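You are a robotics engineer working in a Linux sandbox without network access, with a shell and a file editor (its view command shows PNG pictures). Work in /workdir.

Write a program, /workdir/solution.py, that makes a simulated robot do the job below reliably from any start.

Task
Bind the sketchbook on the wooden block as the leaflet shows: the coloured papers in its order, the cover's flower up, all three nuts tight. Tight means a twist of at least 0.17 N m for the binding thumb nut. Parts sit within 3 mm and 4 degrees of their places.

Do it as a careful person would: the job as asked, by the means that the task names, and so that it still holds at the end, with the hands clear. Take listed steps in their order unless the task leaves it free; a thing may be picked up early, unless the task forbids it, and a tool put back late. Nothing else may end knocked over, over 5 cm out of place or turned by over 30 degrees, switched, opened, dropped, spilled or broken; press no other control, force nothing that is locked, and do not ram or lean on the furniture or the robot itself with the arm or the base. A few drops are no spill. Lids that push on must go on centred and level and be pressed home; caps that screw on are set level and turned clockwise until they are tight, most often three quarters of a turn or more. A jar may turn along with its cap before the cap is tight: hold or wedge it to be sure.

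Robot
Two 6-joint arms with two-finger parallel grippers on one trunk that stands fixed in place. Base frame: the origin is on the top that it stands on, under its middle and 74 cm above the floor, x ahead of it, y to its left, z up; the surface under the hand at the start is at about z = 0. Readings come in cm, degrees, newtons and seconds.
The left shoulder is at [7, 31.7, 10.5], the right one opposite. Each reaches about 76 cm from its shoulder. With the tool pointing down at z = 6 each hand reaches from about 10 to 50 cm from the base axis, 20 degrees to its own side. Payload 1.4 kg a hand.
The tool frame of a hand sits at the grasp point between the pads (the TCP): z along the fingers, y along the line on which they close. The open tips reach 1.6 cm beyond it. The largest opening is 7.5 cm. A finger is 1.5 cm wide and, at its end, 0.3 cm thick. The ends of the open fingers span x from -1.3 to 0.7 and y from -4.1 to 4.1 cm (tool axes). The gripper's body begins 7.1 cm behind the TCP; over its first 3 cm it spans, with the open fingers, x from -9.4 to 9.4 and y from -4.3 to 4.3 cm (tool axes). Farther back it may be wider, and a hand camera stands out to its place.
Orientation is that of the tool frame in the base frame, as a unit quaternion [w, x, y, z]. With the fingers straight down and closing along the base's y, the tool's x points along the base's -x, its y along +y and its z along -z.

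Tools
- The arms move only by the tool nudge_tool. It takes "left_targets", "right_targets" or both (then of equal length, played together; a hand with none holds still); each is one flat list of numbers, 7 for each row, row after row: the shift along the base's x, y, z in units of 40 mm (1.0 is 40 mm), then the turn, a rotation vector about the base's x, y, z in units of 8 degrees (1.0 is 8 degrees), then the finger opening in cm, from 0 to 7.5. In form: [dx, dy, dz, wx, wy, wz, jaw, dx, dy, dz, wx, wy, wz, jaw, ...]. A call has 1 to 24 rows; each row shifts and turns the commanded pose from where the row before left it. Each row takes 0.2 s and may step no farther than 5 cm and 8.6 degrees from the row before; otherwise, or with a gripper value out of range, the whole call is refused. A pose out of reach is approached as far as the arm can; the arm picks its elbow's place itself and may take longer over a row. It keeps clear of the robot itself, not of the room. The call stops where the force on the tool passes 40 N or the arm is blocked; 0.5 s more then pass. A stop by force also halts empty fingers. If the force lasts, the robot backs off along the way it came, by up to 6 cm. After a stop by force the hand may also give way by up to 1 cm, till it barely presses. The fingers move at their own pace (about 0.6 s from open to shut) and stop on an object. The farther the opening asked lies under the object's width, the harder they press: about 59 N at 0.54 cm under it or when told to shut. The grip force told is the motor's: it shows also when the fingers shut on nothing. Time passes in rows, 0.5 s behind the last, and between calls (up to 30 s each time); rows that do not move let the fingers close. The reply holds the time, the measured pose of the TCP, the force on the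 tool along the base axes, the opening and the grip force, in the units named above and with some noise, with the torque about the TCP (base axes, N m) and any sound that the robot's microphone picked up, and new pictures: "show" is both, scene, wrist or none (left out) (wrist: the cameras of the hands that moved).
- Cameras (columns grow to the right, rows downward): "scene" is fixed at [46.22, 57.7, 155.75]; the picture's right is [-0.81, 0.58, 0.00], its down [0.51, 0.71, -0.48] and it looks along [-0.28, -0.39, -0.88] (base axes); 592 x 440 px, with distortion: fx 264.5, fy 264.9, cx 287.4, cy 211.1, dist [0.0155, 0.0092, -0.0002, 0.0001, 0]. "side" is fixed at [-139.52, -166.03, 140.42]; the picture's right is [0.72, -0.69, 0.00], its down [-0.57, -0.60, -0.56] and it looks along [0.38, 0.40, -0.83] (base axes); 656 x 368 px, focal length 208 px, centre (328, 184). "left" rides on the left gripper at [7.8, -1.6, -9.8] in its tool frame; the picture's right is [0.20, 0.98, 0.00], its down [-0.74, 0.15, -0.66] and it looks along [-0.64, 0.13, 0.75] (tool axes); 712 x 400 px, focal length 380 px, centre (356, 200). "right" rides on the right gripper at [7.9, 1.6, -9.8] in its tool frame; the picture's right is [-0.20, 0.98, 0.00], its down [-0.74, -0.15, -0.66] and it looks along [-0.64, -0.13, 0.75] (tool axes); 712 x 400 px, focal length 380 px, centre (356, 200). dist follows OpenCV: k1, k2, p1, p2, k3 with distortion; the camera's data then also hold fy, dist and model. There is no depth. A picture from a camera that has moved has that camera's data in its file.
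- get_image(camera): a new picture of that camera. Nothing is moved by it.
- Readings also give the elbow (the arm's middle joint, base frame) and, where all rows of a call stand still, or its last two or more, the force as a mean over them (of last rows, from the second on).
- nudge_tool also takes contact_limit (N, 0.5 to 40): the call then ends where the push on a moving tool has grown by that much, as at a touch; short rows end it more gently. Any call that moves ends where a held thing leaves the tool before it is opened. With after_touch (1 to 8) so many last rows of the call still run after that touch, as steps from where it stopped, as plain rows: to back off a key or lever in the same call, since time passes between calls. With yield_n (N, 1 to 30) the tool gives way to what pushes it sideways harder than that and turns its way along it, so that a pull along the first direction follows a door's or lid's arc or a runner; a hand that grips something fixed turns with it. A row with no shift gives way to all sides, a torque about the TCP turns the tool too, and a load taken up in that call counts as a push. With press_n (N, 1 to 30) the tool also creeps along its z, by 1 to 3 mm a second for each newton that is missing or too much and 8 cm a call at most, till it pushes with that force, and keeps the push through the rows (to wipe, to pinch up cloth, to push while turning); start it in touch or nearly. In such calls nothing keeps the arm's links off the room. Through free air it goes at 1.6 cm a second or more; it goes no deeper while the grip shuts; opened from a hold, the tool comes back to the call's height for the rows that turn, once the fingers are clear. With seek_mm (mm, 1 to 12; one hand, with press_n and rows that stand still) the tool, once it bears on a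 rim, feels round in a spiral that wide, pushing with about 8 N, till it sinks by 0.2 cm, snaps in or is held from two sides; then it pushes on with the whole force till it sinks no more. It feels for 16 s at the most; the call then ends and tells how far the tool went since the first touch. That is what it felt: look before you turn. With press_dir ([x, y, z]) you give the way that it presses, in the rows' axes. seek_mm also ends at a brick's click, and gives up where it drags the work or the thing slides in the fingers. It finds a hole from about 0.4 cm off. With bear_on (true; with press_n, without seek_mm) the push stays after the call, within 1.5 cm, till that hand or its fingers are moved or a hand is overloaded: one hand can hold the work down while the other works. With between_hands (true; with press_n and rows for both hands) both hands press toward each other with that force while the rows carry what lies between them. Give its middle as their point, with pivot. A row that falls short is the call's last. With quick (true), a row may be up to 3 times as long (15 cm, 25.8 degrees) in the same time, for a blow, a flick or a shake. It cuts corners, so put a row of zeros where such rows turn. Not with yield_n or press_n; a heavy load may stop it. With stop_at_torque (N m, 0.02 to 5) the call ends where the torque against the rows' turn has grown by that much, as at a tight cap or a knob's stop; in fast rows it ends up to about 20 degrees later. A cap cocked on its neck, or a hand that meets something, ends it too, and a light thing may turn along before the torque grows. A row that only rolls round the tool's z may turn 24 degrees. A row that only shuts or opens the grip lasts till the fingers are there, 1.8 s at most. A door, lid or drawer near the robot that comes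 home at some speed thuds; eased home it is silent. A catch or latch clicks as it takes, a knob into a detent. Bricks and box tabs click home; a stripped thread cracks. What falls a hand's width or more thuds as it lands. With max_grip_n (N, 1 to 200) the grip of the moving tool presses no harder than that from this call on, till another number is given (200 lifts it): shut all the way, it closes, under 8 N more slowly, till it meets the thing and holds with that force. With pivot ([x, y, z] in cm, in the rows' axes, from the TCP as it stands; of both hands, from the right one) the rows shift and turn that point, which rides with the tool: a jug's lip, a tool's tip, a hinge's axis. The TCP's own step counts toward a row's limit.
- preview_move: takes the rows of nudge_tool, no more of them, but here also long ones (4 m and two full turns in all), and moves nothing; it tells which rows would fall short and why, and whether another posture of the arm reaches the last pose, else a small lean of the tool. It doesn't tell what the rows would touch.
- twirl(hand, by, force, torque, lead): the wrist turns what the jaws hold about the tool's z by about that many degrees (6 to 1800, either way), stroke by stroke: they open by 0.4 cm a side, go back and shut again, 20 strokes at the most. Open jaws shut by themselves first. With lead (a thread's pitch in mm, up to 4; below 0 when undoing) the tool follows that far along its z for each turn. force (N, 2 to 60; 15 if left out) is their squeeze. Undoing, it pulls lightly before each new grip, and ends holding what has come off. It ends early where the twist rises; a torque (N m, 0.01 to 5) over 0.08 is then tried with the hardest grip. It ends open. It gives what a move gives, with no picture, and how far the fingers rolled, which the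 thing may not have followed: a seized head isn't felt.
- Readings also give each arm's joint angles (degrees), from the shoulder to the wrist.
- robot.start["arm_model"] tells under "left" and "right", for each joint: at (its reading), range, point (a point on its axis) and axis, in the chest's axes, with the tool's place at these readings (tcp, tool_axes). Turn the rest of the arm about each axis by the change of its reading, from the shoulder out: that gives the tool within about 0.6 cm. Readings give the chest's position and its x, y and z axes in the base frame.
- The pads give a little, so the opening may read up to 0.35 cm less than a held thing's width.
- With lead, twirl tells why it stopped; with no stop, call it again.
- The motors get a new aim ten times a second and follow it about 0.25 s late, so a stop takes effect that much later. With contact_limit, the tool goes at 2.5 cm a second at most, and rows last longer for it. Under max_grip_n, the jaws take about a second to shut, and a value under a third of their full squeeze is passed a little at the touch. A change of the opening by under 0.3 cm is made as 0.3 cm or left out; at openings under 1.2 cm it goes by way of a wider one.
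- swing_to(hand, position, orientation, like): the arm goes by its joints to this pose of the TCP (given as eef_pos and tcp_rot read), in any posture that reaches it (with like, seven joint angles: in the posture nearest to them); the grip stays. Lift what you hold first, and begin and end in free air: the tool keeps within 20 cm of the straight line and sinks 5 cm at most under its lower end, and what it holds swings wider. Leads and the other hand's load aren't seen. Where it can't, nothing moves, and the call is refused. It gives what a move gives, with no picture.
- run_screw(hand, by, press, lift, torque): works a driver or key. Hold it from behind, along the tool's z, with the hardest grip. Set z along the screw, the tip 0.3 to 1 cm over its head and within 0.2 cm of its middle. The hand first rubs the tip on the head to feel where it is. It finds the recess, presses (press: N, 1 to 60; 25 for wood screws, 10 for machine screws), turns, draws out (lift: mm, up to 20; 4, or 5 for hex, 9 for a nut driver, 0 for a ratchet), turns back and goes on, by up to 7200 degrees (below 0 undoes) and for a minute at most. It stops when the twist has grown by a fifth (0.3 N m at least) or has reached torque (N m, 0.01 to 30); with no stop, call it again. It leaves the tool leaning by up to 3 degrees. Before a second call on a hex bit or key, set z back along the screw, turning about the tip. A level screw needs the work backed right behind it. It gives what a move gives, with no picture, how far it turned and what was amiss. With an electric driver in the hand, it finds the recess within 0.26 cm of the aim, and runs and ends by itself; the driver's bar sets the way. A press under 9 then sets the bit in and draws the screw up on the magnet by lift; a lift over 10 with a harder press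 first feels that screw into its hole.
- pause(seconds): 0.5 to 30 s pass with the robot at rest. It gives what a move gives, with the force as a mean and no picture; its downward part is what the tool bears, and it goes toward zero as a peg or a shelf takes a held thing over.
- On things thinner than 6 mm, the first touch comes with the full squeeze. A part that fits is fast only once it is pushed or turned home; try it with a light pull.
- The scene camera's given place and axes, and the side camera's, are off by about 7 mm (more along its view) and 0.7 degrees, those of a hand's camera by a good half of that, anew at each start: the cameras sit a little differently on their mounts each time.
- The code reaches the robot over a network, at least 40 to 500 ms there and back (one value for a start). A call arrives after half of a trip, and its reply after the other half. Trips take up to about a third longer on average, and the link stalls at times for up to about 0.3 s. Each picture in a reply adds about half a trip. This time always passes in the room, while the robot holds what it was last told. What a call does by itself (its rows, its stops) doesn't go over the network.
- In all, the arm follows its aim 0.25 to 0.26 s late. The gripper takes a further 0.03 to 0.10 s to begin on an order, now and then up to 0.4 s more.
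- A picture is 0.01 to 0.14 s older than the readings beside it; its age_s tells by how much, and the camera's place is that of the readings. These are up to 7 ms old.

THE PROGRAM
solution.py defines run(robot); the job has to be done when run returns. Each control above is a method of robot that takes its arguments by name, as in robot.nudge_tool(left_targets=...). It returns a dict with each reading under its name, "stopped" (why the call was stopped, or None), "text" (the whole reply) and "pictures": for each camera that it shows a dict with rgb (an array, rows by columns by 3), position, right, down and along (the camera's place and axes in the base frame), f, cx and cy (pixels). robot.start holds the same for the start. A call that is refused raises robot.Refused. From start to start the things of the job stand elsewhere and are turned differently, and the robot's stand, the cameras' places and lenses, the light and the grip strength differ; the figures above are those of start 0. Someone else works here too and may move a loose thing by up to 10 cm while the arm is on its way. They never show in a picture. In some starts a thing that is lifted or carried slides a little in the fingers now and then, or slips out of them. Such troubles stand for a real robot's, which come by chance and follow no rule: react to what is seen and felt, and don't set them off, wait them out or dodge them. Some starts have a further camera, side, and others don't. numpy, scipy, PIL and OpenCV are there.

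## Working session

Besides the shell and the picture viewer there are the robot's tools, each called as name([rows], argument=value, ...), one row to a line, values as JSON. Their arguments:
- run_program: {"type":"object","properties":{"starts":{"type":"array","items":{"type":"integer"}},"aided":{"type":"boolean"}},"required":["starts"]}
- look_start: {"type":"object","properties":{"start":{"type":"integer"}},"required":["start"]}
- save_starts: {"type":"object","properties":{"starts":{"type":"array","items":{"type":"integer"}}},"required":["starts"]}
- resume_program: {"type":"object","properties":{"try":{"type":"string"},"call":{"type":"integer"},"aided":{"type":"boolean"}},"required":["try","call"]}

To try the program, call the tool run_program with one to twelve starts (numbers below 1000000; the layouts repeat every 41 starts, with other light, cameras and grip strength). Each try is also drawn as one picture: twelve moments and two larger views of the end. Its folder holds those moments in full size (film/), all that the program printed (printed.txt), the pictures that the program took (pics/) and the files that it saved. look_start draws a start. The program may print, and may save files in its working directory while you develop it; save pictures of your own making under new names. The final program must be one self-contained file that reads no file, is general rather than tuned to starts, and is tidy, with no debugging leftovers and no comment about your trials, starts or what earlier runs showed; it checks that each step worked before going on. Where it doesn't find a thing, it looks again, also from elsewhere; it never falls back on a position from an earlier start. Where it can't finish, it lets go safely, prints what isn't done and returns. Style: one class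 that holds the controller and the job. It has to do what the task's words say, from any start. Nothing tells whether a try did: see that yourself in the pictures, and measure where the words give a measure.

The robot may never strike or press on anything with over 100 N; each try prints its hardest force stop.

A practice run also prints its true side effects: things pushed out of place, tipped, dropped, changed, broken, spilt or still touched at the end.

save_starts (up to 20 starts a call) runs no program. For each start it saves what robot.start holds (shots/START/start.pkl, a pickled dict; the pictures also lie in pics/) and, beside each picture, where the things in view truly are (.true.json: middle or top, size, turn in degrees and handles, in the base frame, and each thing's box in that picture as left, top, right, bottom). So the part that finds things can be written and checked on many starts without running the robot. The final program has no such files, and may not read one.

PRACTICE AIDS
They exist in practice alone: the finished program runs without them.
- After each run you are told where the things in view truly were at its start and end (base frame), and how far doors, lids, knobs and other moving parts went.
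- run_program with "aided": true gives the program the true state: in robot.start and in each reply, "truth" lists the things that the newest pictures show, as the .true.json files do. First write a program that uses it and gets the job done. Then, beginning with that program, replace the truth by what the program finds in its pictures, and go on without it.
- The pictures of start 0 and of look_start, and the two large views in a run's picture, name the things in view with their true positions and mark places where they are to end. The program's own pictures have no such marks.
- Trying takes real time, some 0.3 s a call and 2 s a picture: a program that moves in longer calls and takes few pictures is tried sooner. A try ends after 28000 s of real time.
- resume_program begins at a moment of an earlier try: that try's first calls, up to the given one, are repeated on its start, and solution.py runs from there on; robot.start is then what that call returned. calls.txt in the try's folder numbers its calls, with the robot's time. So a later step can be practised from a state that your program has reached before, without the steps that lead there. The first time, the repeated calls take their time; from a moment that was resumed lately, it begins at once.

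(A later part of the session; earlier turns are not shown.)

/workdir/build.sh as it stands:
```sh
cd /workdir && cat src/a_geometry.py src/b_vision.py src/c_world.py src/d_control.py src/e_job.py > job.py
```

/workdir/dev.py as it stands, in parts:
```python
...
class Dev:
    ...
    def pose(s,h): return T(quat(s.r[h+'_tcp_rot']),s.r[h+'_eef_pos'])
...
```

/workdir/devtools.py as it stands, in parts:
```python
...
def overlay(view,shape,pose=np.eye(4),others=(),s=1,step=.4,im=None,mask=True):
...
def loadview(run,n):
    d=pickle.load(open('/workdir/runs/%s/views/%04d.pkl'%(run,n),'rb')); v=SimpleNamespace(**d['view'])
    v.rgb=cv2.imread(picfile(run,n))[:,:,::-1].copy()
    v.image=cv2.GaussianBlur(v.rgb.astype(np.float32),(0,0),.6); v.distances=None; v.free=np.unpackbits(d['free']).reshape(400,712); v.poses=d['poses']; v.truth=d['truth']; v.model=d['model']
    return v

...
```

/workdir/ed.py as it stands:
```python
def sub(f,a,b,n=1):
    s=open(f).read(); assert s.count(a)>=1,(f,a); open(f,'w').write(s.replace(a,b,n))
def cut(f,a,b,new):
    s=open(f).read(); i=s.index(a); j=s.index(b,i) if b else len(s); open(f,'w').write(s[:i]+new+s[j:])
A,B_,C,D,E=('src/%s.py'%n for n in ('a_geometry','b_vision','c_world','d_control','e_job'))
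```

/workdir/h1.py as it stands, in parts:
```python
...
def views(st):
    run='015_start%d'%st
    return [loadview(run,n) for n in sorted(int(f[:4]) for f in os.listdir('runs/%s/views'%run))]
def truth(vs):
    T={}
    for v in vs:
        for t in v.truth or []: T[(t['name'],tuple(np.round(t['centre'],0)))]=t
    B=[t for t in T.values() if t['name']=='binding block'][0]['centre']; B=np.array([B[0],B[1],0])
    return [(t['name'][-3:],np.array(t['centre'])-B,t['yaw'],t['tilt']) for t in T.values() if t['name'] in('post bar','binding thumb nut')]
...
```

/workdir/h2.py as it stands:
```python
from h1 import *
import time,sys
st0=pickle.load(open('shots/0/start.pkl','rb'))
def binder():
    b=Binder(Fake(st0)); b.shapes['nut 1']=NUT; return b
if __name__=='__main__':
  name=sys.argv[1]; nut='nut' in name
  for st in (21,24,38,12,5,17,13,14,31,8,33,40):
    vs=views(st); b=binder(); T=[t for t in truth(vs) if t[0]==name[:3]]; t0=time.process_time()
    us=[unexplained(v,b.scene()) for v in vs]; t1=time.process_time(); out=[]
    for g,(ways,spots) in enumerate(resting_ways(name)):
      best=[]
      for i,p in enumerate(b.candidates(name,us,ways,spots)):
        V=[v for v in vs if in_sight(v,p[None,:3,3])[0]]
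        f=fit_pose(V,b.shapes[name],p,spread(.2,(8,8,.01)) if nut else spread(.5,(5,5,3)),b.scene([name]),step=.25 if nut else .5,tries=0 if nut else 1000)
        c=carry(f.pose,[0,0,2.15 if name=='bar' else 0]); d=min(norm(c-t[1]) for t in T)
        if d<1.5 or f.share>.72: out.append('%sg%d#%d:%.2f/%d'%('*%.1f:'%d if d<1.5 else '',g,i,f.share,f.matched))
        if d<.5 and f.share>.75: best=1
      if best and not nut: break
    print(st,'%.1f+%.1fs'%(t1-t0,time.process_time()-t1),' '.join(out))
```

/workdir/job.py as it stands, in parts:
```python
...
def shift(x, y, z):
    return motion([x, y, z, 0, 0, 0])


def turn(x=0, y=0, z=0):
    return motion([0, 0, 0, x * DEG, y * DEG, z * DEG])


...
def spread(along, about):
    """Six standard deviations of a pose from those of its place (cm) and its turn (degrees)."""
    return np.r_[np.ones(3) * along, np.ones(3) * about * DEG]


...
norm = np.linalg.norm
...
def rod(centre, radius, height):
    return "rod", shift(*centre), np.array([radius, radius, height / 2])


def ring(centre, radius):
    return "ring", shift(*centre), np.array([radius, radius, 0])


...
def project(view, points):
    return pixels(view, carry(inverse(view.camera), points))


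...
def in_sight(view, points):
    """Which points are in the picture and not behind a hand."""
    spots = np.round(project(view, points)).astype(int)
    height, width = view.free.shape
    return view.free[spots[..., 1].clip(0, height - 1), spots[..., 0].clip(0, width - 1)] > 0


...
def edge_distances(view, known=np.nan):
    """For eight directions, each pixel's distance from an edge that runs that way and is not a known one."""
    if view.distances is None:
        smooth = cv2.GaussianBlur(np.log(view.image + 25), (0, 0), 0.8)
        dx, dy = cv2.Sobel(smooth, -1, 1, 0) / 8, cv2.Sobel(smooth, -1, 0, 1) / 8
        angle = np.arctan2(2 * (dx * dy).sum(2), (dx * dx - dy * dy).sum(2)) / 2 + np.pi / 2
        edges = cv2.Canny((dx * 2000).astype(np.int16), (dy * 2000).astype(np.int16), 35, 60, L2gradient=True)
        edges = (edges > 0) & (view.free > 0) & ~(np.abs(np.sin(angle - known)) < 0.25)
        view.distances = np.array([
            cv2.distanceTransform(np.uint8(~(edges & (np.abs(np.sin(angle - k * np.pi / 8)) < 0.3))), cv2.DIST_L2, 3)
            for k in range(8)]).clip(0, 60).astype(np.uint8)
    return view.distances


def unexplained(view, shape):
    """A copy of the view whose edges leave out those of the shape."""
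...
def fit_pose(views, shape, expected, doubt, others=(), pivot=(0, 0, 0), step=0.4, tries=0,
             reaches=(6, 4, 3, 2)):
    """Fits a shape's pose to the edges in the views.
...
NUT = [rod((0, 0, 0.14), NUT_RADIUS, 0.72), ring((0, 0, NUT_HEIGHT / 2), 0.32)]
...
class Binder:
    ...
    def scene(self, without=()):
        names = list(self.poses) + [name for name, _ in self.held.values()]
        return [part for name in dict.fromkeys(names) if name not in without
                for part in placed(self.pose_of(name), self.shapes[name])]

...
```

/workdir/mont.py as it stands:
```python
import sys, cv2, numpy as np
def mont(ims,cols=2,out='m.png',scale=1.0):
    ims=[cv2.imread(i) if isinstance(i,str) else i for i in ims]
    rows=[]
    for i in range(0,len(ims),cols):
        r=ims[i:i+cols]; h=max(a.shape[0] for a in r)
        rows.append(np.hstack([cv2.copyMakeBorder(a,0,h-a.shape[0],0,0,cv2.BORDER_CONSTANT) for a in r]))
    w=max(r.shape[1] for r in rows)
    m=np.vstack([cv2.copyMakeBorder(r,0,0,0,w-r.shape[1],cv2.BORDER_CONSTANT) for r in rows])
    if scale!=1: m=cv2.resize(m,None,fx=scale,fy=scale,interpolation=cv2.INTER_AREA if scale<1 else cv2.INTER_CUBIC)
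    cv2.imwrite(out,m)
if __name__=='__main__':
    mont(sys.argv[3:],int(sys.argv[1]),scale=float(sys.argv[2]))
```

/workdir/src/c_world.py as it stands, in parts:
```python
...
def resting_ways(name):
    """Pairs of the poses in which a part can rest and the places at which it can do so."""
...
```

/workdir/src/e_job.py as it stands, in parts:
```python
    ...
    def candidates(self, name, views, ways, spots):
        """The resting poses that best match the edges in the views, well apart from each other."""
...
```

```bash
cd /workdir && cat h1.py devtools.py; nproc; cat > h2b.py <<'EOF'
import sys
import h2
from h2 import *
r,z,h,rr,rz=map(float,sys.argv[1:6])
N=[rod((0,0,z),r,h),ring((0,0,rz),rr)]
name='nut 1'
for st in (21,24,38,12,5,17,13,14,31,8,33,40):
    vs=views(st); b=binder(); b.shapes[name]=N; T=[t for t in truth(vs) if t[0]==name[:3]]
    us=[unexplained(v,b.scene()) for v in vs]; out=[]
    for g,(ways,spots) in enumerate(resting_ways(name)):
      for i,p in enumerate(b.candidates(name,us,ways,spots)):
        V=[v for v in vs if in_sight(v,p[None,:3,3])[0]]
        f=fit_pose(V,N,p,spread(.2,(8,8,.01)),b.scene([name]),step=.25)
        d=min(norm(f.pose[:3,3]-t[1]) for t in T)
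        if d<1.5 or f.share>.72: out.append('%sg%d#%d:%.2f/%d'%('*%.1f:'%d if d<1.5 else '',g,i,f.share,f.matched))
    print(st,' '.join(out))
EOF
(python3 h2b.py 1.15 0.16 0.88 0.3 0.6 > /tmp/o1 &  python3 h2b.py 1.17 0.15 0.8 0.3 0.6 > /tmp/o2 & python3 h2b.py 1.2 0.14 0.72 0.32 0.6 > /tmp/o3 & wait); tail -n 20 /tmp/o1 /tmp/o2 /tmp/o3
```

```text
from devtools import *
from mont import mont
def views(st):
    run='015_start%d'%st
    return [loadview(run,n) for n in sorted(int(f[:4]) for f in os.listdir('runs/%s/views'%run))]
def truth(vs):
    T={}
    for v in vs:
        for t in v.truth or []: T[(t['name'],tuple(np.round(t['centre'],0)))]=t
    B=[t for t in T.values() if t['name']=='binding block'][0]['centre']; B=np.array([B[0],B[1],0])
    return [(t['name'][-3:],np.array(t['centre'])-B,t['yaw'],t['tilt']) for t in T.values() if t['name'] in('post bar','binding thumb nut')]
if __name__=='__main__':
    rows=[]
    for st in (21,24,38,12,5,17,13,14,31,8,33,40):
        vs=views(st); row=[]
        for nm,c,y,t in truth(vs):
            if nm!='nut': continue
            got=[]
            for v in vs:
                u=project(v,c[None])[0]; d=norm(c-v.camera[:3,3])
                if in_sight(v,c[None])[0]:
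                    r=int(2.6*v.focal/d); im=cv2.getRectSubPix(v.rgb[:,:,::-1].copy(),(2*r,2*r),tuple(u)); got.append(cv2.resize(im,(84,84),interpolation=cv2.INTER_CUBIC))
            got=(got+[np.zeros((84,84,3),np.uint8)]*4)[:4]; row+=got
        rows.append(np.hstack(row))
    cv2.imwrite('m.png',np.vstack(rows))
import job, numpy as np, cv2
from job import *
np.set_printoptions(precision=2,suppress=True,linewidth=170)
def f6(x): return '[%s | %s]'%(' '.join('%.2f'%v for v in x[:3]),' '.join('%.2f'%v for v in x[3:]/DEG))
def overlay(view,shape,pose=np.eye(4),others=(),s=1,step=.4,im=None,mask=True):
    if im is None:
        im=(255*(view.rgb[:,:,::-1]/255.)**.75).astype(np.uint8)
        if mask: im[view.free==0]=im[view.free==0]*[1,.75,.75]+[0,0,0]
        im=cv2.resize(im,None,fx=s,fy=s,interpolation=cv2.INTER_CUBIC)
    P,D=seen_edges(view,shape,pose,list(others),step)
    if len(P):
        u,n,_=edge_geometry(view,pose,P,D,np.zeros(3)); o,w=nearby_edges(view,u,n,2); g=((np.abs(o)<1)&(w>.2)).any(1)
        for p,k in zip(u,g): cv2.circle(im,(int((p[0]+.5)*s),int((p[1]+.5)*s)),1 if s>1 else 1,(0,255,0) if k else (0,0,255),-1)
    return im
class Fake:
    def __init__(s,start): s.start=start; s.pic=None
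    def get_image(s,camera): return {'pictures':{camera:s.pic}}
import pickle,glob
def loadview(run,n):
    d=pickle.load(open('/workdir/runs/%s/views/%04d.pkl'%(run,n),'rb')); v=SimpleNamespace(**d['view'])
    v.rgb=cv2.imread(picfile(run,n))[:,:,::-1].copy()
    v.image=cv2.GaussianBlur(v.rgb.astype(np.float32),(0,0),.6); v.distances=None; v.free=np.unpackbits(d['free']).reshape(400,712); v.poses=d['poses']; v.truth=d['truth']; v.model=d['model']
    return v

import os
def picfile(run,n):
    R='/workdir/runs/%s/'%run; vs=sorted(int(f[:4]) for f in os.listdir(R+'views'))
    ps=sorted((f for f in os.listdir(R+'pics') if f.endswith('png') and not f.startswith('000')),key=lambda f:int(f.split('_')[0]))
    ps=ps[len(ps)-len(vs):] if len(ps)>len(vs) else ps
    return R+'pics/'+ps[vs.index(n)]
2
==> /tmp/o1 <==
21 *0.0:g0#0:0.97/221 *0.0:g0#1:0.97/204 *0.1:g0#2:0.97/111 g1#2:0.73/130
24 *0.0:g0#0:0.95/294 *0.0:g0#1:0.94/229 *0.8:g0#5:0.59/137 g1#1:0.75/182 *0.0:g3#0:0.91/230
38 *0.0:g0#0:0.96/332 *0.0:g0#1:0.97/231 *0.0:g0#2:1.00/239
12 *0.0:g0#0:0.91/362 *0.1:g0#1:0.97/153 *0.3:g0#2:0.66/166 *0.1:g3#0:0.94/270
5 *0.0:g0#0:0.91/298 *0.0:g0#1:0.89/159 *0.1:g0#2:0.93/173
17 *0.0:g0#0:0.93/220 *0.3:g0#1:0.72/196 *0.0:g0#2:0.99/118 *0.1:g3#0:0.94/282
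13 *0.0:g0#0:0.95/223 *0.1:g0#1:0.94/178 *0.1:g0#2:0.94/154
14 *0.0:g0#0:0.98/288 *0.1:g0#1:0.94/160 *0.4:g0#2:0.62/132 *0.2:g3#0:0.94/160 *0.1:g3#1:0.96/214
31 *0.0:g0#0:0.94/329 *0.0:g0#1:0.98/407 *0.1:g0#2:0.96/169 *0.1:g3#0:0.95/167
8 *0.0:g0#0:0.96/370 *0.0:g0#1:0.97/386 *0.9:g0#3:0.71/141 *0.1:g3#0:0.93/215
33 *0.1:g0#0:0.97/173 *0.7:g0#2:0.81/83 *0.1:g0#5:0.00/0 *0.0:g3#0:0.97/116
40 *0.0:g0#0:0.97/220 *0.0:g0#1:0.99/211 *0.1:g0#2:0.88/141 *0.2:g3#0:0.77/125

==> /tmp/o2 <==
21 *0.1:g0#0:0.96/222 *0.1:g0#1:0.96/209 *0.1:g0#2:0.97/113
24 *0.0:g0#0:0.94/296 *0.0:g0#1:0.94/234 *0.8:g0#4:0.61/141 g1#0:0.72/187 g1#1:0.73/181 *0.0:g3#0:0.95/244
38 *0.0:g0#0:0.96/337 *0.0:g0#1:0.98/237 *0.0:g0#2:0.99/241
12 *0.0:g0#0:0.91/375 *0.1:g0#1:0.96/154 *0.4:g0#2:0.66/170 *0.1:g3#0:0.94/276
5 *0.1:g0#0:0.90/303 *0.0:g0#1:0.88/161 *0.0:g0#2:0.92/176
17 *0.0:g0#0:0.94/228 *0.3:g0#1:0.74/205 *0.0:g0#2:0.98/118 *0.1:g3#0:0.94/286
13 *0.1:g0#0:0.95/230 *0.1:g0#1:0.92/176 *0.1:g0#2:0.94/155
14 *0.0:g0#0:0.95/285 *0.1:g0#1:0.93/161 *0.4:g0#2:0.65/141 *0.2:g3#0:0.93/163 *0.1:g3#1:0.95/217
31 *0.0:g0#0:0.92/329 *0.0:g0#1:0.98/417 *0.1:g0#2:0.95/171 *1.5:g0#4:0.36/152 *0.1:g3#0:0.95/170
8 *0.0:g0#0:0.97/380 *0.0:g0#1:0.98/398 *0.8:g0#3:0.73/149 *0.1:g3#0:0.94/219
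33 *0.0:g0#0:0.97/176 *0.7:g0#2:0.80/83 *0.1:g0#5:0.00/0 *0.1:g3#0:0.98/119 *0.6:g3#1:0.53/97
40 *0.0:g0#0:0.98/226 *0.1:g0#1:0.98/215 *0.2:g0#2:0.83/135 *0.2:g3#0:0.82/134

==> /tmp/o3 <==
21 *0.1:g0#0:0.87/198 *0.0:g0#1:0.92/197 *0.1:g0#2:0.91/106 g1#2:0.74/140
24 *0.0:g0#0:0.92/288 *0.0:g0#1:0.87/213 *0.8:g0#4:0.62/142 *0.1:g3#0:0.91/230
38 *0.0:g0#0:0.91/315 *0.0:g0#1:0.94/225 *0.0:g0#2:0.97/232
12 *0.0:g0#0:0.91/364 *0.1:g0#1:0.87/139 *0.4:g0#2:0.62/157 *0.1:g3#0:0.93/271
5 *0.1:g0#0:0.88/291 *0.0:g0#1:0.81/145 *0.1:g0#2:0.88/169
17 *0.0:g0#0:0.88/211 *0.3:g0#1:0.76/207 *0.0:g0#2:0.89/107 *0.1:g3#0:0.92/275
13 *0.1:g0#0:0.93/218 *0.1:g0#1:0.80/153 *0.1:g0#2:0.75/125
14 *0.0:g0#0:0.90/266 *0.0:g0#1:0.87/150 *0.3:g0#2:0.68/144 *0.1:g3#0:0.88/152 *0.1:g3#1:0.93/208
31 *0.0:g0#0:0.95/397 *0.1:g0#1:0.95/333 *0.2:g0#2:0.88/157 g0#6:0.80/48 *0.1:g3#0:0.86/152
8 *0.0:g0#0:0.96/373 *0.0:g0#1:0.94/374 *0.7:g0#4:0.70/142 *1.5:g0#6:0.35/144 *0.1:g3#0:0.94/217
33 *0.0:g0#0:0.96/173 *0.7:g0#3:0.79/82 *0.1:g0#4:0.00/0 *0.1:g3#0:0.96/115 *0.8:g3#1:0.47/85
40 *0.1:g0#0:0.98/223 *0.0:g0#1:0.95/206 *0.3:g0#2:0.78/127 g1#5:0.73/167 *0.2:g3#0:0.79/130
```

```bash
cd /workdir && cat h9.py; python3 h9.py 2>&1 | tail -40
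```

```text
from devtools import *
rng=np.random.default_rng(1)
A=[rod((0,0,.14),1.2,.72),ring((0,0,.6),.32)]
Bm=A+[ring((0,0,.6),1.12)]
cases=[('016_start72',490,None),('016_start72',492,None),('016_start72',496,None),('016_start72',504,None),('016_start74',488,None),('016_start74',490,None),('016_start74',495,None),('016_start74',499,None)]
for run,n,_ in cases:
    v=loadview(run,n); B=[t['centre'] for t in loadview(run,3).truth+loadview(run,5).truth if t['name']=='binding block'][0]
    T=[np.array(t['centre'])-[B[0],B[1],0] for t in v.truth if 'nut' in t['name'] and t['centre'][2]>8][0]
    R=np.eye(4); R[:3,:3]=v.poses['nut 1'][:3,:3]
    for nm,sh in (('old',NUT),('A',A),('B',Bm)):
        res=[]
        for k in range(6):
            p=shift(*(T+rng.normal(0,.12,3)))@turn(z=75)
            f=fit_pose([v],sh,p,spread(.15,(3,3,.01)),step=.12,tries=1500); res.append(np.r_[f.pose[:3,3]-T,gap(turn(z=75),f.pose)[3:5]/DEG,f.share])
        res=np.array(res); print(run[-2:],n,nm,np.median(res,0),'sd',res.std(0))
72 490 old [ 0.01 -0.06 -0.    3.69 -0.11  1.  ] sd [0.15 0.07 0.11 3.38 1.67 0.21]
72 490 A [ 0.01 -0.06  0.01 -0.79 -0.01  0.82] sd [0.17 0.14 0.17 5.77 3.72 0.21]
72 490 B [ 0.28 -0.04 -0.27 -6.01 -0.26  0.55] sd [0.14 0.08 0.17 5.9  1.8  0.22]
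72 492 old [-0.04 -0.    0.02  2.11 -0.66  0.97] sd [0.08 0.15 0.15 0.76 0.75 0.15]
72 492 A [-0.05 -0.03  0.03  1.93 -0.67  0.95] sd [0.1  0.22 0.3  0.76 1.6  0.2 ]
72 492 B [-0.04 -0.    0.01  2.25 -0.73  0.96] sd [0.08 0.15 0.15 0.95 0.44 0.15]
72 496 old [ 0.37 -0.3  -0.04  2.06  0.21  0.53] sd [0.07 0.06 0.19 0.78 1.13 0.04]
72 496 A [ 0.37 -0.3  -0.14  1.07  0.55  0.54] sd [0.25 0.12 0.17 1.99 1.54 0.04]
72 496 B [ 0.43 -0.32 -0.37  3.26  0.44  0.53] sd [0.02 0.08 0.19 1.6  0.82 0.02]
72 504 old [ 0.38 -0.14 -0.04  0.8  -1.83  0.52] sd [0.15 0.04 0.06 1.62 2.07 0.06]
72 504 A [ 0.4  -0.13 -0.06  1.25 -1.89  0.53] sd [0.17 0.05 0.11 0.62 0.96 0.06]
72 504 B [ 0.38 -0.18 -0.    2.11 -0.87  0.52] sd [0.05 0.04 0.13 1.03 0.4  0.03]
74 488 old [ 0.02 -0.06  0.06 -3.38  3.28  0.98] sd [0.   0.02 0.02 0.11 0.05 0.  ]
74 488 A [ 0.02 -0.04  0.04 -3.27  3.23  0.98] sd [0.   0.01 0.01 0.1  0.05 0.  ]
74 488 B [ 0.02 -0.04  0.03 -3.19  3.36  0.99] sd [0.   0.02 0.02 0.12 0.04 0.  ]
74 490 old [-0.03  0.03 -0.03 -3.61  1.14  1.  ] sd [0.   0.01 0.01 0.07 0.04 0.  ]
74 490 A [-0.03  0.01 -0.01 -3.73  1.23  0.98] sd [0.   0.01 0.01 0.1  0.05 0.01]
74 490 B [-0.03  0.02 -0.03 -3.7   1.4   0.98] sd [0.   0.01 0.01 0.1  0.03 0.  ]
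74 495 old [-0.02  0.02  0.04 -3.93 -0.12  0.98] sd [0.01 0.02 0.03 0.18 0.03 0.01]
74 495 A [-0.02  0.03  0.03 -3.85 -0.13  1.  ] sd [0.   0.01 0.01 0.07 0.06 0.01]
74 495 B [-0.02  0.06 -0.01 -3.66 -0.14  0.99] sd [0.01 0.03 0.03 0.2  0.06 0.  ]
74 499 old [ 0.03 -0.07  0.04 -0.09 -0.41  0.97] sd [0.01 0.   0.01 0.03 0.08 0.01]
74 499 A [ 0.03 -0.07  0.03 -0.12 -0.43  0.97] sd [0.01 0.   0.01 0.04 0.08 0.01]
74 499 B [ 0.03 -0.06  0.04 -0.16 -0.59  0.97] sd [0.01 0.   0.01 0.03 0.07 0.01]
```

```bash
cd /workdir && sed -e 's/^Bm=.*/Bm=[rod((0,0,.15),1.17,.8),ring((0,0,.6),.3)]; NUT=[rod((0,0,.16),1.15,.88),ring((0,0,.6),.3)]/' -e 's/range(6)/range(16)/' h9.py > h9b.py && python3 h9b.py 2>&1 | tail -40; grep -n "^4[89][0-9]\|^50[0-9]" runs/016_start72/dev.log | cut -c1-260 | head -40
```

```text
72 490 old [ 0.13 -0.11 -0.1  -3.08 -0.41  0.52] sd [0.25 0.16 0.22 4.48 1.64 0.21]
72 490 A [ 0.2  -0.06 -0.12 -5.26 -1.61  0.57] sd [0.18 0.15 0.17 5.03 2.75 0.18]
72 490 B [ 0.25 -0.17 -0.18 -3.2  -0.06  0.62] sd [0.18 0.12 0.25 3.26 3.1  0.17]
72 492 old [-0.05 -0.06  0.04  0.36  0.08  0.98] sd [0.05 0.13 0.14 0.23 0.49 0.1 ]
72 492 A [-0.05 -0.03  0.03  1.85 -0.69  0.97] sd [0.11 0.23 0.21 1.3  0.83 0.2 ]
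72 492 B [-0.05 -0.   -0.01  3.72 -0.75  0.97] sd [0.07 0.23 0.25 0.98 2.71 0.17]
72 496 old [ 0.4  -0.37 -0.13  0.31  0.47  0.54] sd [0.22 0.18 0.16 2.17 1.73 0.03]
72 496 A [ 0.37 -0.29 -0.04  1.2  -0.25  0.52] sd [0.23 0.13 0.2  2.06 2.26 0.03]
72 496 B [ 0.36 -0.31 -0.32 -0.11  0.36  0.55] sd [0.21 0.16 0.15 2.49 2.29 0.05]
72 504 old [ 0.45 -0.18 -0.03  1.01 -1.84  0.57] sd [0.06 0.05 0.13 1.14 1.47 0.02]
72 504 A [ 0.36 -0.15 -0.02 -0.53 -1.35  0.54] sd [0.16 0.06 0.1  1.25 1.43 0.06]
72 504 B [ 0.45 -0.16 -0.05  0.06 -2.03  0.52] sd [0.04 0.05 0.1  1.31 1.48 0.05]
74 488 old [ 0.02 -0.06  0.02 -4.79  3.66  0.98] sd [0.   0.02 0.02 0.12 0.06 0.  ]
74 488 A [ 0.02 -0.05  0.05 -3.29  3.26  0.98] sd [0.   0.03 0.03 0.19 0.09 0.01]
74 488 B [ 0.02 -0.01 -0.02 -1.59  3.46  0.97] sd [0.   0.02 0.02 0.14 0.12 0.01]
74 490 old [-0.04 -0.02 -0.01 -5.39  1.9   0.98] sd [0.   0.01 0.01 0.09 0.03 0.  ]
74 490 A [-0.03  0.01 -0.01 -3.74  1.26  0.99] sd [0.   0.02 0.02 0.12 0.06 0.01]
74 490 B [-0.02  0.04 -0.06 -2.17  1.48  0.98] sd [0.   0.01 0.01 0.09 0.06 0.  ]
74 495 old [-0.03  0.01  0.02 -5.39  0.38  1.  ] sd [0.01 0.03 0.04 0.73 0.57 0.04]
74 495 A [-0.02  0.03  0.03 -3.85 -0.12  1.  ] sd [0.   0.01 0.02 0.11 0.05 0.01]
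74 495 B [-0.01  0.08 -0.05 -2.01 -0.08  1.  ] sd [0.   0.02 0.02 0.14 0.08 0.  ]
74 499 old [-0.07 -0.08  0.11 -0.45  1.73  0.91] sd [0.02 0.   0.02 0.14 0.15 0.01]
74 499 A [ 0.03 -0.07  0.04 -0.09 -0.36  0.97] sd [0.01 0.   0.01 0.03 0.1  0.01]
74 499 B [-0.05 -0.07  0.1   0.08 -1.6   0.96] sd [0.01 0.   0.01 0.02 0.09 0.01]
494:482  line left [-3.86 12.56  5.03] err [-0.04 -0.05 -0.03 | 0.11 -0.11 -0.15] F[ 1.  0. -2.] T[-0.03 -0.02  0.01] w4.21 room 30
495:483 locate left 0.91 280  [0.05 -0.04 -0.12 | 0.07 0.02 -0.29]
496:483 sight nut 1 0.89 64 at [-3.63 12.75 1.59 | -0.71 3.03 44.99] d [-0.02 -0.04 0.04 | 0.53 0.41 -0.04] truth [ 3.7 15.   1.5] y164 t0 [-3.6 12.8  1.5] y-72 t0
497:485  line left [-3.73 12.64  2.88] err [0.06 -0.01 -0.02 | -0.05 -0.01 -0.14] F[-2. -0.  1.] T[-0.01  0.   -0.01] w4.21 room 33
498:486  jaws left 0 F[1. 0. 1.] T[-0.02 -0.03  0.02] w2.16 g 26.4
499:487  step left [0.00 0.00 4.00 | 0.00 0.00 0.00] went [0.22 0.09 3.72 | -0.04 0.11 0.00] F[ 0. -0. -1.] T[-0.01  0.   -0.01] w2.16
500:487  route left 1 vias to [  9.  25.  69.  83.   6. -65.] 0.0s
501:489  line left [ 2.47 -0.24 14.46] err [-0.16 -0.02 0.09 | 0.12 0.17 -0.31] F[ 0.  0. -0.] T[ 0.02  0.02 -0.03] w2.16 room 5
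502:490 locate left 0.84 372  [-0.03 -0.01 -0.02 | 0.13 0.06 -0.01]
503:490 sight nut 1 0.50 25 at [2.58 -0.38 13.11 | 1.92 -0.68 74.68] d [0.20 -0.28 -0.20 | 1.56 0.35 -0.00] truth [ 3.7 15.   1.5] y164 t0 [ 2.3  0.  13.2] y-39 t4
504:490 sight nut 1 0.55 38 at [2.61 -1.06 11.48 | 9.86 -6.09 74.45] d [0.23 -0.96 -1.83 | 10.49 0.84 -0.02] truth [ 3.7 15.   1.5] y164 t0 [ 2.3  0.  13.2] y-39 t4
505:491  step left [-0.01 0.34 -0.88 | -1.77 -0.62 0.29] went [0.13 0.31 -1.04 | -1.88 -0.28 1.04] F[3. 0. 1.] T[0.02 0.03 0.  ] w2.16
506:492 locate left 0.85 367  [-0.00 -0.17 -0.05 | 0.01 0.10 -0.19]
507:492 sight nut 1 0.49 29 at [2.65 -0.68 11.76 | -0.02 -2.33 75.52] d [-0.07 -0.39 -0.26 | 1.37 -2.14 -0.01] truth [ 3.7 15.   1.5] y164 t0 [ 2.5  0.1 12. ] y-38 t2
508:492 sight nut 1 0.58 38 at [2.63 -0.83 11.45 | 12.94 -18.51 74.57] d [-0.09 -0.54 -0.57 | 20.12 -6.65 -0.14] truth [ 3.7 15.   1.5] y164 t0 [ 2.5  0.1 12. ] y-38 t2
509:493  step left [0.10 1.45 0.45 | -19.85 5.99 -0.69] went [-0.12 1.01 -0.12 | -14.78 3.43 -0.41] F[-1. -1. -1.] T[0.05 0.02 0.02] w2.16
510:494 locate left 0.85 260  [0.05 0.03 -0.05 | 0.16 -0.09 -0.12]
511:494 sight nut 1 0.60 39 at [2.64 0.14 11.74 | 3.98 -6.09 75.11] d [0.17 0.38 0.20 | 0.98 0.74 0.12] truth [ 3.7 15.   1.5] y164 t0 [ 2.3  0.7 12. ] y-38 t13
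512:494 sight nut 1 0.55 32 at [2.61 0.31 11.65 | -6.11 0.17 74.82] d [0.15 0.55 0.11 | -10.00 -0.36 -0.54] truth [ 3.7 15.   1.5] y164 t0 [ 2.3  0.7 12. ] y-38 t13
513:495  step left [-0.02 -0.05 0.40 | -6.36 2.13 -0.25] went [-0.19 -0.13 -0.08 | -2.13 0.15 0.07] F[-1. -0.  0.] T[ 0.03 -0.01  0.01] w2.16
514:496 locate left 0.80 230  [0.02 0.02 0.01 | -0.01 0.03 0.02]
515:496 sight nut 1 0.63 37 at [2.44 0.15 11.56 | 4.50 -7.02 75.23] d [-0.02 0.18 -0.14 | 3.06 -0.57 0.06] truth [ 3.7 15.   1.5] y164 t0 [ 2.2  0.6 11.9] y-38 t15
516:496 sight nut 1 0.64 37 at [2.45 0.18 11.50 | 4.95 -8.72 75.15] d [-0.01 0.21 -0.20 | 4.36 -1.57 0.03] truth [ 3.7 15.   1.5] y164 t0 [ 2.2  0.6 11.9] y-38 t15
517:497  step left [0.18 -0.02 0.58 | -7.27 2.52 -0.40] went [-0.17 -0.22 -0.29 | -2.48 0.48 0.45] F[2. 1. 0.] T[ 0.03  0.   -0.03] w2.16
518:498 locate left 0.80 219  [-0.01 -0.06 -0.00 | 0.07 -0.08 0.01]
519:498 sight nut 1 0.62 40 at [2.38 -0.07 11.24 | 1.23 -6.97 75.65] d [0.10 0.11 -0.07 | -0.03 -2.24 -0.19] truth [ 3.7 15.   1.5] y164 t0 [ 2.   0.3 11.6] y-37 t18
520:498 sight nut 1 0.65 41 at [2.47 0.08 11.10 | 6.14 -5.75 75.82] d [0.20 0.26 -0.21 | 2.87 1.45 0.22] truth [ 3.7 15.   1.5] y164 t0 [ 2.   0.3 11.6] y-37 t18
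521:499  step left [0.30 0.13 0.93 | -4.87 4.38 -0.75] went [0.00 0.00 0.00 | 0.00 0.00 0.00] F[1. 1. 2.] T[0.05 0.03 0.02] w2.16
522:500 locate left 0.82 227  [-0.00 -0.00 -0.01 | 0.01 0.01 -0.02]
523:500 sight nut 1 0.52 27 at [2.32 0.08 11.43 | 0.90 -6.82 75.63] d [-0.06 0.15 0.21 | -0.33 -0.08 -0.03] truth [ 3.7 15.   1.5] y164 t0 [ 2.   0.3 11.6] y-37 t18
524:500 sight nut 1 0.58 30 at [2.47 0.10 11.60 | 0.53 -11.71 75.40] d [0.09 0.18 0.38 | 2.19 -3.88 -0.16] truth [ 3.7 15.   1.5] y164 t0 [ 2.   0.3 11.6] y-37 t18
525:501  step left [0.35 -0.05 0.75 | -4.56 4.46 -0.72] went [-0.10 -0.01 -0.14 | -0.85 -0.03 0.16] F[3. 1. 1.] T[0.05 0.01 0.02] w2.16
526:502 locate left 0.81 214  [-0.02 -0.01 0.02 | -0.09 0.01 0.03]
527:502 sight nut 1 0.57 34 at [2.35 -0.05 11.32 | 1.74 -7.97 75.89] d [0.16 -0.06 0.01 | 2.19 -0.36 0.15] truth [ 3.7 15.   1.5] y164 t0 [ 1.9  0.3 11.5] y-37 t18
528:502 sight nut 1 0.63 32 at [2.28 -0.07 11.85 | 13.63 -14.43 75.84] d [0.09 -0.09 0.54 | 14.53 1.65 1.22] truth [ 3.7 15.   1.5] y164 t0 [ 1.9  0.3 11.5] y-37 t18
529:503  step left [0.32 0.11 0.86 | -5.80 4.81 -1.02] went [-0.04 -0.04 0.05 | -0.31 0.17 -0.27] F[-4. -1. -2.] T[ 0.07 -0.01  0.02] w2.16
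530:504 locate left 0.78 208  [0.01 -0.01 -0.01 | 0.08 -0.07 -0.05]
531:504 sight nut 1 0.54 33 at [2.50 0.09 11.45 | 2.30 -8.07 75.61] d [0.16 0.18 0.08 | 0.71 0.15 0.07] truth [ 3.7 15.   1.5] y164 t0 [ 1.9  0.2 11.6] y-37 t19
532:504 sight nut 1 0.61 37 at [2.51 0.17 10.64 | 4.09 -5.09 75.80] d [0.18 0.26 -0.72 | 0.31 3.35 0.36] truth [ 3.7 15.   1.5] y164 t0 [ 1.9  0.2 11.6] y-37 t19
533:505 locate left 0.81 219  [-0.01 -0.01 0.01 | 0.00 -0.00 -0.01]
```

```bash
cd /workdir && cat > h10.py <<'EOF'
from devtools import *
ims=[]
for run,n in [('016_start72',490),('016_start72',492),('016_start74',488),('016_start74',499)]:
    v=loadview(run,n); B=[t['centre'] for t in loadview(run,3).truth+loadview(run,5).truth if t['name']=='binding block'][0]
    T=[np.array(t['centre'])-[B[0],B[1],0] for t in v.truth if 'nut' in t['name'] and t['centre'][2]>8][0]
    f=fit_pose([v],NUT,shift(*T)@turn(z=75),spread(.15,(3,3,.01)),step=.12)
    u=project(v,T[None])[0]
    a=overlay(v,NUT,f.pose,s=4,step=.12); 
    d=edge_distances(v).min(0); b=cv2.resize(v.rgb[:,:,::-1],None,fx=4,fy=4,interpolation=cv2.INTER_CUBIC); e=cv2.resize(np.uint8(d==0),None,fx=4,fy=4,interpolation=0); b[e>0]=b[e>0]*.5+[0,0,120]
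    x,y=int(u[0]*4),int(u[1]*4)
    ims.append(np.vstack([a[y-220:y+220,x-220:x+220],b[y-220:y+220,x-220:x+220]])); print(f.share,f.matched)
cv2.imwrite('m.png',np.hstack(ims))
EOF
python3 h10.py
```

```text
1.0 63
0.9523809523809523 60
0.9846153846153847 64
0.9745762711864406 115
```

View /workdir/m.png

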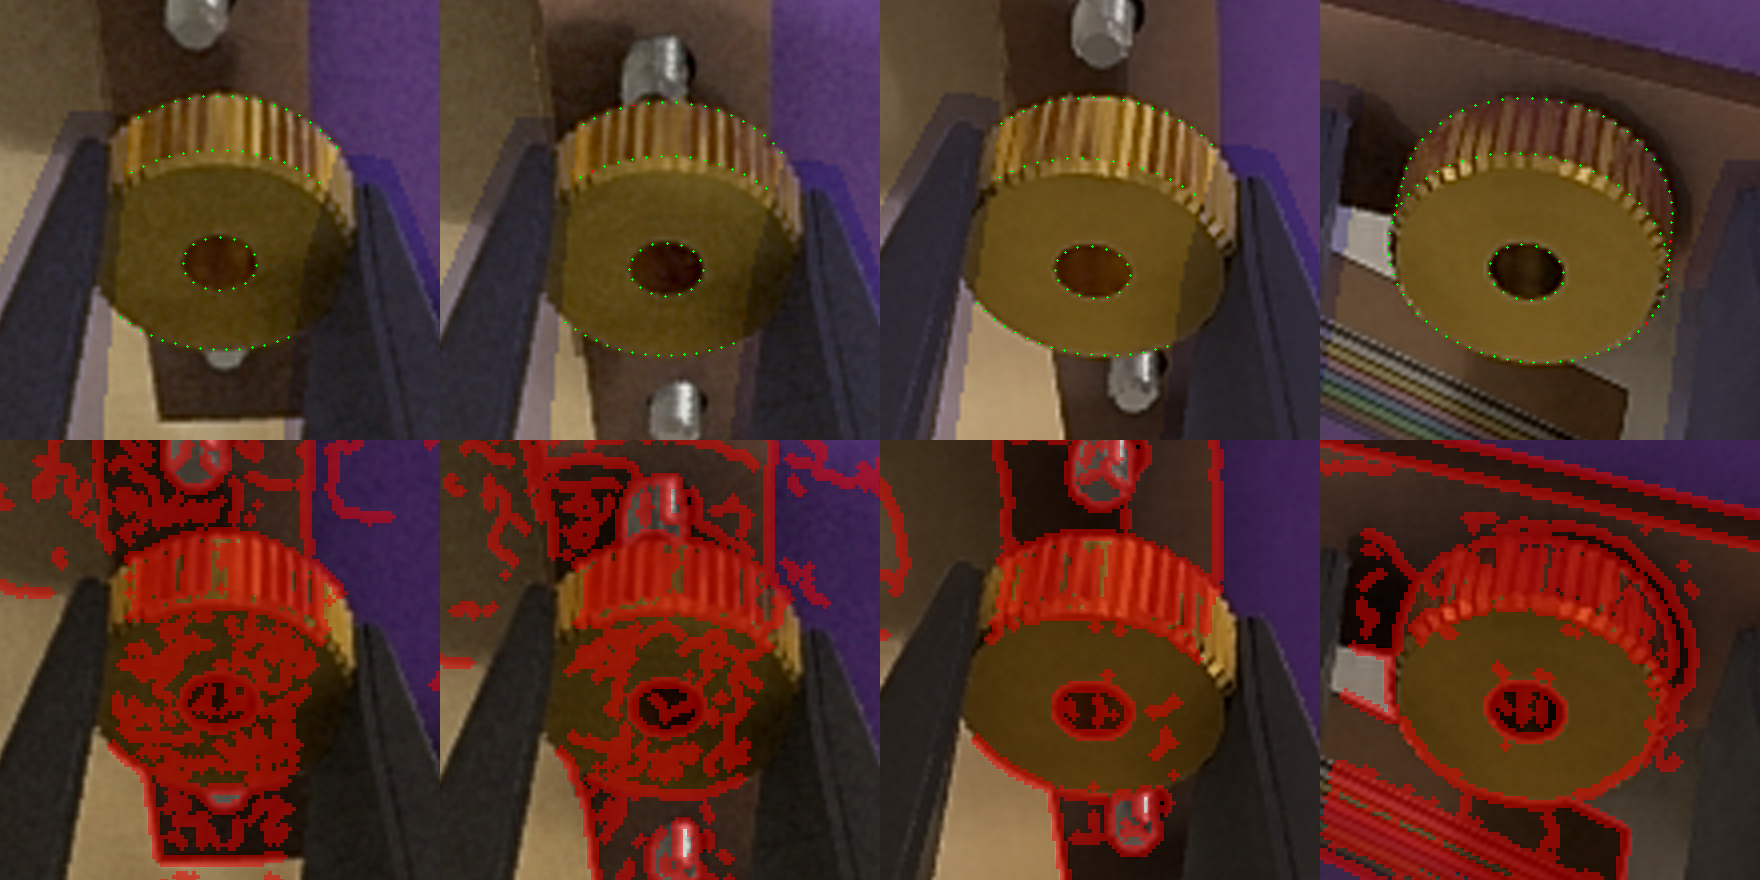

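```bash
cd /workdir && cat > h11.py <<'EOF'
from devtools import *
for run in sorted(os.listdir('runs')):
    if not run.startswith(('015','016')): continue
    ns=sorted(int(f[:4]) for f in os.listdir('runs/%s/views'%run))
    out=[]
    for n in ns[1:40:13]:
        v=loadview(run,n)
        g=v.rgb.astype(np.float32); r=g-cv2.GaussianBlur(g,(0,0),1.0)
        sm=cv2.GaussianBlur(np.log(v.image+25),(0,0),.8); dx,dy=cv2.Sobel(sm,-1,1,0)/8,cv2.Sobel(sm,-1,0,1)/8; m=np.hypot(dx,dy).max(2)*2000
        sm=cv2.GaussianBlur(v.image,(0,0),.8); dx,dy=cv2.Sobel(sm,-1,1,0)/8,cv2.Sobel(sm,-1,0,1)/8; m2=np.hypot(dx,dy).max(2)
        dark=v.image.min(2)<30
        out.append('%s sd %.2f mean %.0f m25 %.0f m50 %.0f lin25 %.2f dark %.2f |'%(v.hand[0],np.median(np.abs(r))*1.48,g.mean(),np.percentile(m,25),np.median(m),np.percentile(m2,25),np.percentile(m2[dark],25) if dark.any() else -1))
    print(run,*out)
EOF
python3 h11.py
```

```text
015_start12 l sd 1.39 mean 108 m25 11 m50 21 lin25 0.66 dark 0.56 |
015_start13 l sd 2.21 mean 104 m25 17 m50 30 lin25 1.01 dark 1.00 |
015_start14 l sd 1.06 mean 104 m25 9 m50 19 lin25 0.48 dark 0.49 |
015_start17 l sd 1.41 mean 100 m25 12 m50 23 lin25 0.66 dark 0.54 |
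015_start21 l sd 2.27 mean 121 m25 15 m50 26 lin25 1.00 dark 0.89 |
015_start24 l sd 2.13 mean 99 m25 17 m50 29 lin25 0.94 dark 0.96 |
015_start31 l sd 2.06 mean 115 m25 15 m50 25 lin25 0.93 dark 0.83 |
015_start33 l sd 0.88 mean 89 m25 9 m50 17 lin25 0.41 dark 0.32 |
015_start38 l sd 1.01 mean 107 m25 9 m50 20 lin25 0.48 dark 0.44 |
015_start40 l sd 2.08 mean 95 m25 16 m50 27 lin25 0.89 dark 0.86 |
015_start5 l sd 1.69 mean 84 m25 16 m50 26 lin25 0.77 dark 0.73 |
015_start8 l sd 1.41 mean 92 m25 12 m50 22 lin25 0.61 dark 0.51 |
016_start46 l sd 1.12 mean 110 m25 9 m50 17 lin25 0.54 dark 0.47 | r sd 0.99 mean 126 m25 7 m50 15 lin25 0.43 dark 0.36 | r sd 0.90 mean 118 m25 5 m50 9 lin25 0.35 dark 1.41 |
016_start49 l sd 0.83 mean 113 m25 8 m50 17 lin25 0.43 dark 0.29 | r sd 0.79 mean 89 m25 7 m50 14 lin25 0.33 dark 0.26 | l sd 0.83 mean 91 m25 7 m50 15 lin25 0.34 dark 0.26 |
016_start53 l sd 0.97 mean 118 m25 8 m50 18 lin25 0.47 dark 0.65 | r sd 0.92 mean 96 m25 7 m50 15 lin25 0.39 dark 0.31 | l sd 0.82 mean 93 m25 6 m50 12 lin25 0.36 dark 0.35 |
016_start54 l sd 0.92 mean 101 m25 9 m50 18 lin25 0.44 dark 0.35 | r sd 0.94 mean 94 m25 8 m50 16 lin25 0.39 dark 0.33 | r sd 0.86 mean 104 m25 5 m50 9 lin25 0.34 dark 0.86 |
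016_start55 l sd 1.25 mean 119 m25 10 m50 21 lin25 0.62 dark 0.58 | r sd 2.32 mean 106 m25 15 m50 28 lin25 0.92 dark 0.88 | l sd 1.11 mean 95 m25 9 m50 16 lin25 0.48 dark 0.55 |
016_start56 l sd 0.77 mean 99 m25 7 m50 16 lin25 0.38 dark 0.29 | r sd 0.93 mean 92 m25 8 m50 15 lin25 0.38 dark 0.32 | l sd 0.62 mean 89 m25 7 m50 12 lin25 0.35 dark 0.28 |
016_start58 l sd 1.18 mean 88 m25 11 m50 22 lin25 0.52 dark 0.48 | r sd 1.31 mean 95 m25 10 m50 19 lin25 0.54 dark 0.48 | l sd 0.98 mean 82 m25 8 m50 15 lin25 0.42 dark 0.48 |
016_start62 l sd 0.99 mean 124 m25 8 m50 16 lin25 0.49 dark 0.61 | r sd 0.97 mean 104 m25 8 m50 15 lin25 0.42 dark 0.35 | l sd 1.03 mean 113 m25 8 m50 17 lin25 0.49 dark 0.47 |
016_start65 l sd 1.96 mean 120 m25 14 m50 25 lin25 0.88 dark 0.88 | r sd 1.24 mean 107 m25 9 m50 18 lin25 0.49 dark 0.43 | l sd 2.09 mean 111 m25 14 m50 28 lin25 0.82 dark 0.69 |
016_start72 l sd 1.84 mean 111 m25 14 m50 23 lin25 0.83 dark 0.72 | r sd 0.76 mean 121 m25 6 m50 13 lin25 0.34 dark 0.28 | l sd 1.85 mean 83 m25 16 m50 27 lin25 0.76 dark 0.75 |
016_start74 l sd 0.97 mean 89 m25 9 m50 18 lin25 0.43 dark 0.36 | r sd 1.05 mean 99 m25 8 m50 16 lin25 0.44 dark 0.36 | l sd 0.97 mean 76 m25 10 m50 17 lin25 0.39 dark 0.37 |
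016_start79 l sd 1.72 mean 101 m25 14 m50 25 lin25 0.74 dark 0.66 | r sd 0.78 mean 88 m25 7 m50 14 lin25 0.35 dark 0.28 | l sd 1.64 mean 89 m25 12 m50 22 lin25 0.66 dark 0.64 |
```

```bash
cd /workdir && cp -r src src_v2 && python3 - <<'EOF'
from ed import *
sub(B_,"""        smooth = cv2.GaussianBlur(np.log(view.image + 25), (0, 0), 0.8)
        dx, dy = cv2.Sobel(smooth, -1, 1, 0) / 8, cv2.Sobel(smooth, -1, 0, 1) / 8
""","""        smooth = cv2.GaussianBlur(view.image, (0, 0), 0.8)
        dx, dy = cv2.Sobel(smooth, -1, 1, 0) / 8, cv2.Sobel(smooth, -1, 0, 1) / 8
        grain = np.percentile(np.hypot(dx, dy).max(2), 25)
        dx, dy = (slope / np.maximum(smooth + 25, 130 * grain) for slope in (dx, dy))
""")
EOF
sh build.sh; python3 h10.py; (python3 h9b.py > /tmp/o1 & python3 h2b.py 1.15 0.16 0.88 0.3 0.6 > /tmp/o2; wait); cat /tmp/o1 /tmp/o2
```

```text
1.0 63
0.9523809523809523 60
0.9846153846153847 64
0.9745762711864406 115
72 490 old [-0.   -0.11  0.01  2.17  0.85  0.98] sd [0.   0.01 0.01 0.08 0.08 0.01]
72 490 A [ 0.01 -0.06 -0.01  3.78 -0.1   1.  ] sd [0.   0.02 0.02 0.14 0.05 0.  ]
72 490 B [-0.01 -0.24  0.16  0.12  1.54  0.92] sd [0.   0.04 0.04 0.79 0.63 0.01]
72 492 old [-0.05 -0.06  0.05  0.37  0.09  0.98] sd [0.   0.02 0.02 0.1  0.05 0.  ]
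72 492 A [-0.05 -0.02  0.04  1.99 -0.66  0.98] sd [0.   0.02 0.02 0.17 0.09 0.01]
72 492 B [-0.05  0.01 -0.    3.78 -0.74  0.97] sd [0.   0.02 0.02 0.14 0.07 0.01]
72 496 old [ -0.05   0.09  -0.22 -10.83   2.84   1.  ] sd [0.   0.01 0.02 0.13 0.15 0.02]
72 496 A [ -0.04   0.03  -0.05 -14.47   2.46   0.97] sd [0.08 0.15 0.03 2.82 0.39 0.11]
72 496 B [ -0.05   0.05  -0.11 -12.73   2.72   1.  ] sd [0.15 0.13 0.09 4.5  1.35 0.15]
72 504 old [  0.02  -0.02   0.01 -10.16   1.26   0.77] sd [0.21 0.14 0.19 6.86 2.19 0.14]
72 504 A [ 0.12 -0.12 -0.07 -1.37 -0.03  0.57] sd [0.21 0.15 0.16 8.02 2.59 0.18]
72 504 B [ 0.31 -0.2  -0.11  0.41  1.47  0.58] sd [0.21 0.14 0.15 8.04 2.26 0.19]
74 488 old [ 0.02 -0.06  0.02 -4.78  3.68  0.98] sd [0.   0.02 0.02 0.12 0.04 0.  ]
74 488 A [ 0.02 -0.05  0.04 -3.29  3.26  0.98] sd [0.   0.03 0.03 0.19 0.08 0.01]
74 488 B [ 0.02 -0.01 -0.02 -1.58  3.49  0.97] sd [0.   0.02 0.02 0.15 0.1  0.01]
74 490 old [-0.04 -0.02 -0.01 -5.39  1.9   0.98] sd [0.   0.01 0.01 0.09 0.03 0.  ]
74 490 A [-0.03  0.01 -0.01 -3.73  1.23  0.98] sd [0.   0.02 0.02 0.13 0.06 0.01]
74 490 B [-0.02  0.04 -0.06 -2.17  1.48  0.98] sd [0.   0.01 0.01 0.09 0.04 0.  ]
74 495 old [-0.03  0.01  0.02 -5.42  0.33  1.  ] sd [0.01 0.05 0.06 1.17 0.38 0.04]
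74 495 A [-0.02  0.03  0.03 -3.85 -0.13  1.  ] sd [0.   0.01 0.02 0.1  0.05 0.01]
74 495 B [-0.01  0.08 -0.05 -2.   -0.1   1.  ] sd [0.   0.02 0.02 0.15 0.09 0.  ]
74 499 old [-0.07 -0.08  0.11 -0.48  1.73  0.91] sd [0.02 0.   0.02 0.18 0.16 0.01]
74 499 A [ 0.03 -0.07  0.04 -0.09 -0.38  0.96] sd [0.01 0.   0.01 0.02 0.09 0.01]
74 499 B [-0.05 -0.07  0.1   0.08 -1.6   0.96] sd [0.01 0.   0.01 0.02 0.1  0.01]
21 *0.0:g0#0:0.97/221 *0.0:g0#1:0.97/204 *0.1:g0#2:0.97/111 g1#1:0.73/130
24 *0.0:g0#0:0.95/294 *0.0:g0#1:0.94/229 *0.7:g0#3:0.57/118 g1#2:0.73/155 *0.0:g3#0:0.91/230
38 *0.0:g0#0:0.96/332 *0.0:g0#1:1.00/239 *0.0:g0#2:0.97/231 g0#5:0.77/46
12 *0.0:g0#0:0.91/362 *0.1:g0#1:0.97/153 *0.3:g0#2:0.66/166 *0.1:g3#0:0.94/270
5 *0.0:g0#0:0.91/298 *0.0:g0#1:0.89/159 *0.1:g0#2:0.93/173
17 *0.0:g0#0:0.93/220 *0.3:g0#1:0.72/196 *0.0:g0#2:0.99/118 *0.1:g3#0:0.94/282
13 *0.0:g0#0:0.95/223 *0.1:g0#1:0.94/178 *0.1:g0#2:0.94/154 g1#7:0.73/161
14 *0.0:g0#0:0.98/288 *0.1:g0#1:0.94/160 *0.4:g0#2:0.62/132 *0.2:g3#0:0.94/160 *0.1:g3#1:0.96/214
31 *0.0:g0#0:0.94/329 *0.0:g0#1:0.98/407 *0.1:g0#2:0.96/169 *0.1:g3#0:0.95/167
8 *0.0:g0#0:0.97/386 *0.0:g0#1:0.96/370 g0#6:0.83/50 *0.1:g3#0:0.93/215
33 *0.1:g0#0:0.97/173 *0.1:g0#2:0.00/0 *0.7:g0#4:0.83/85 *0.0:g3#0:0.97/116
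40 *0.0:g0#0:0.97/220 *0.0:g0#1:0.99/211 *0.1:g0#2:0.88/141 *0.2:g3#0:0.77/125
```

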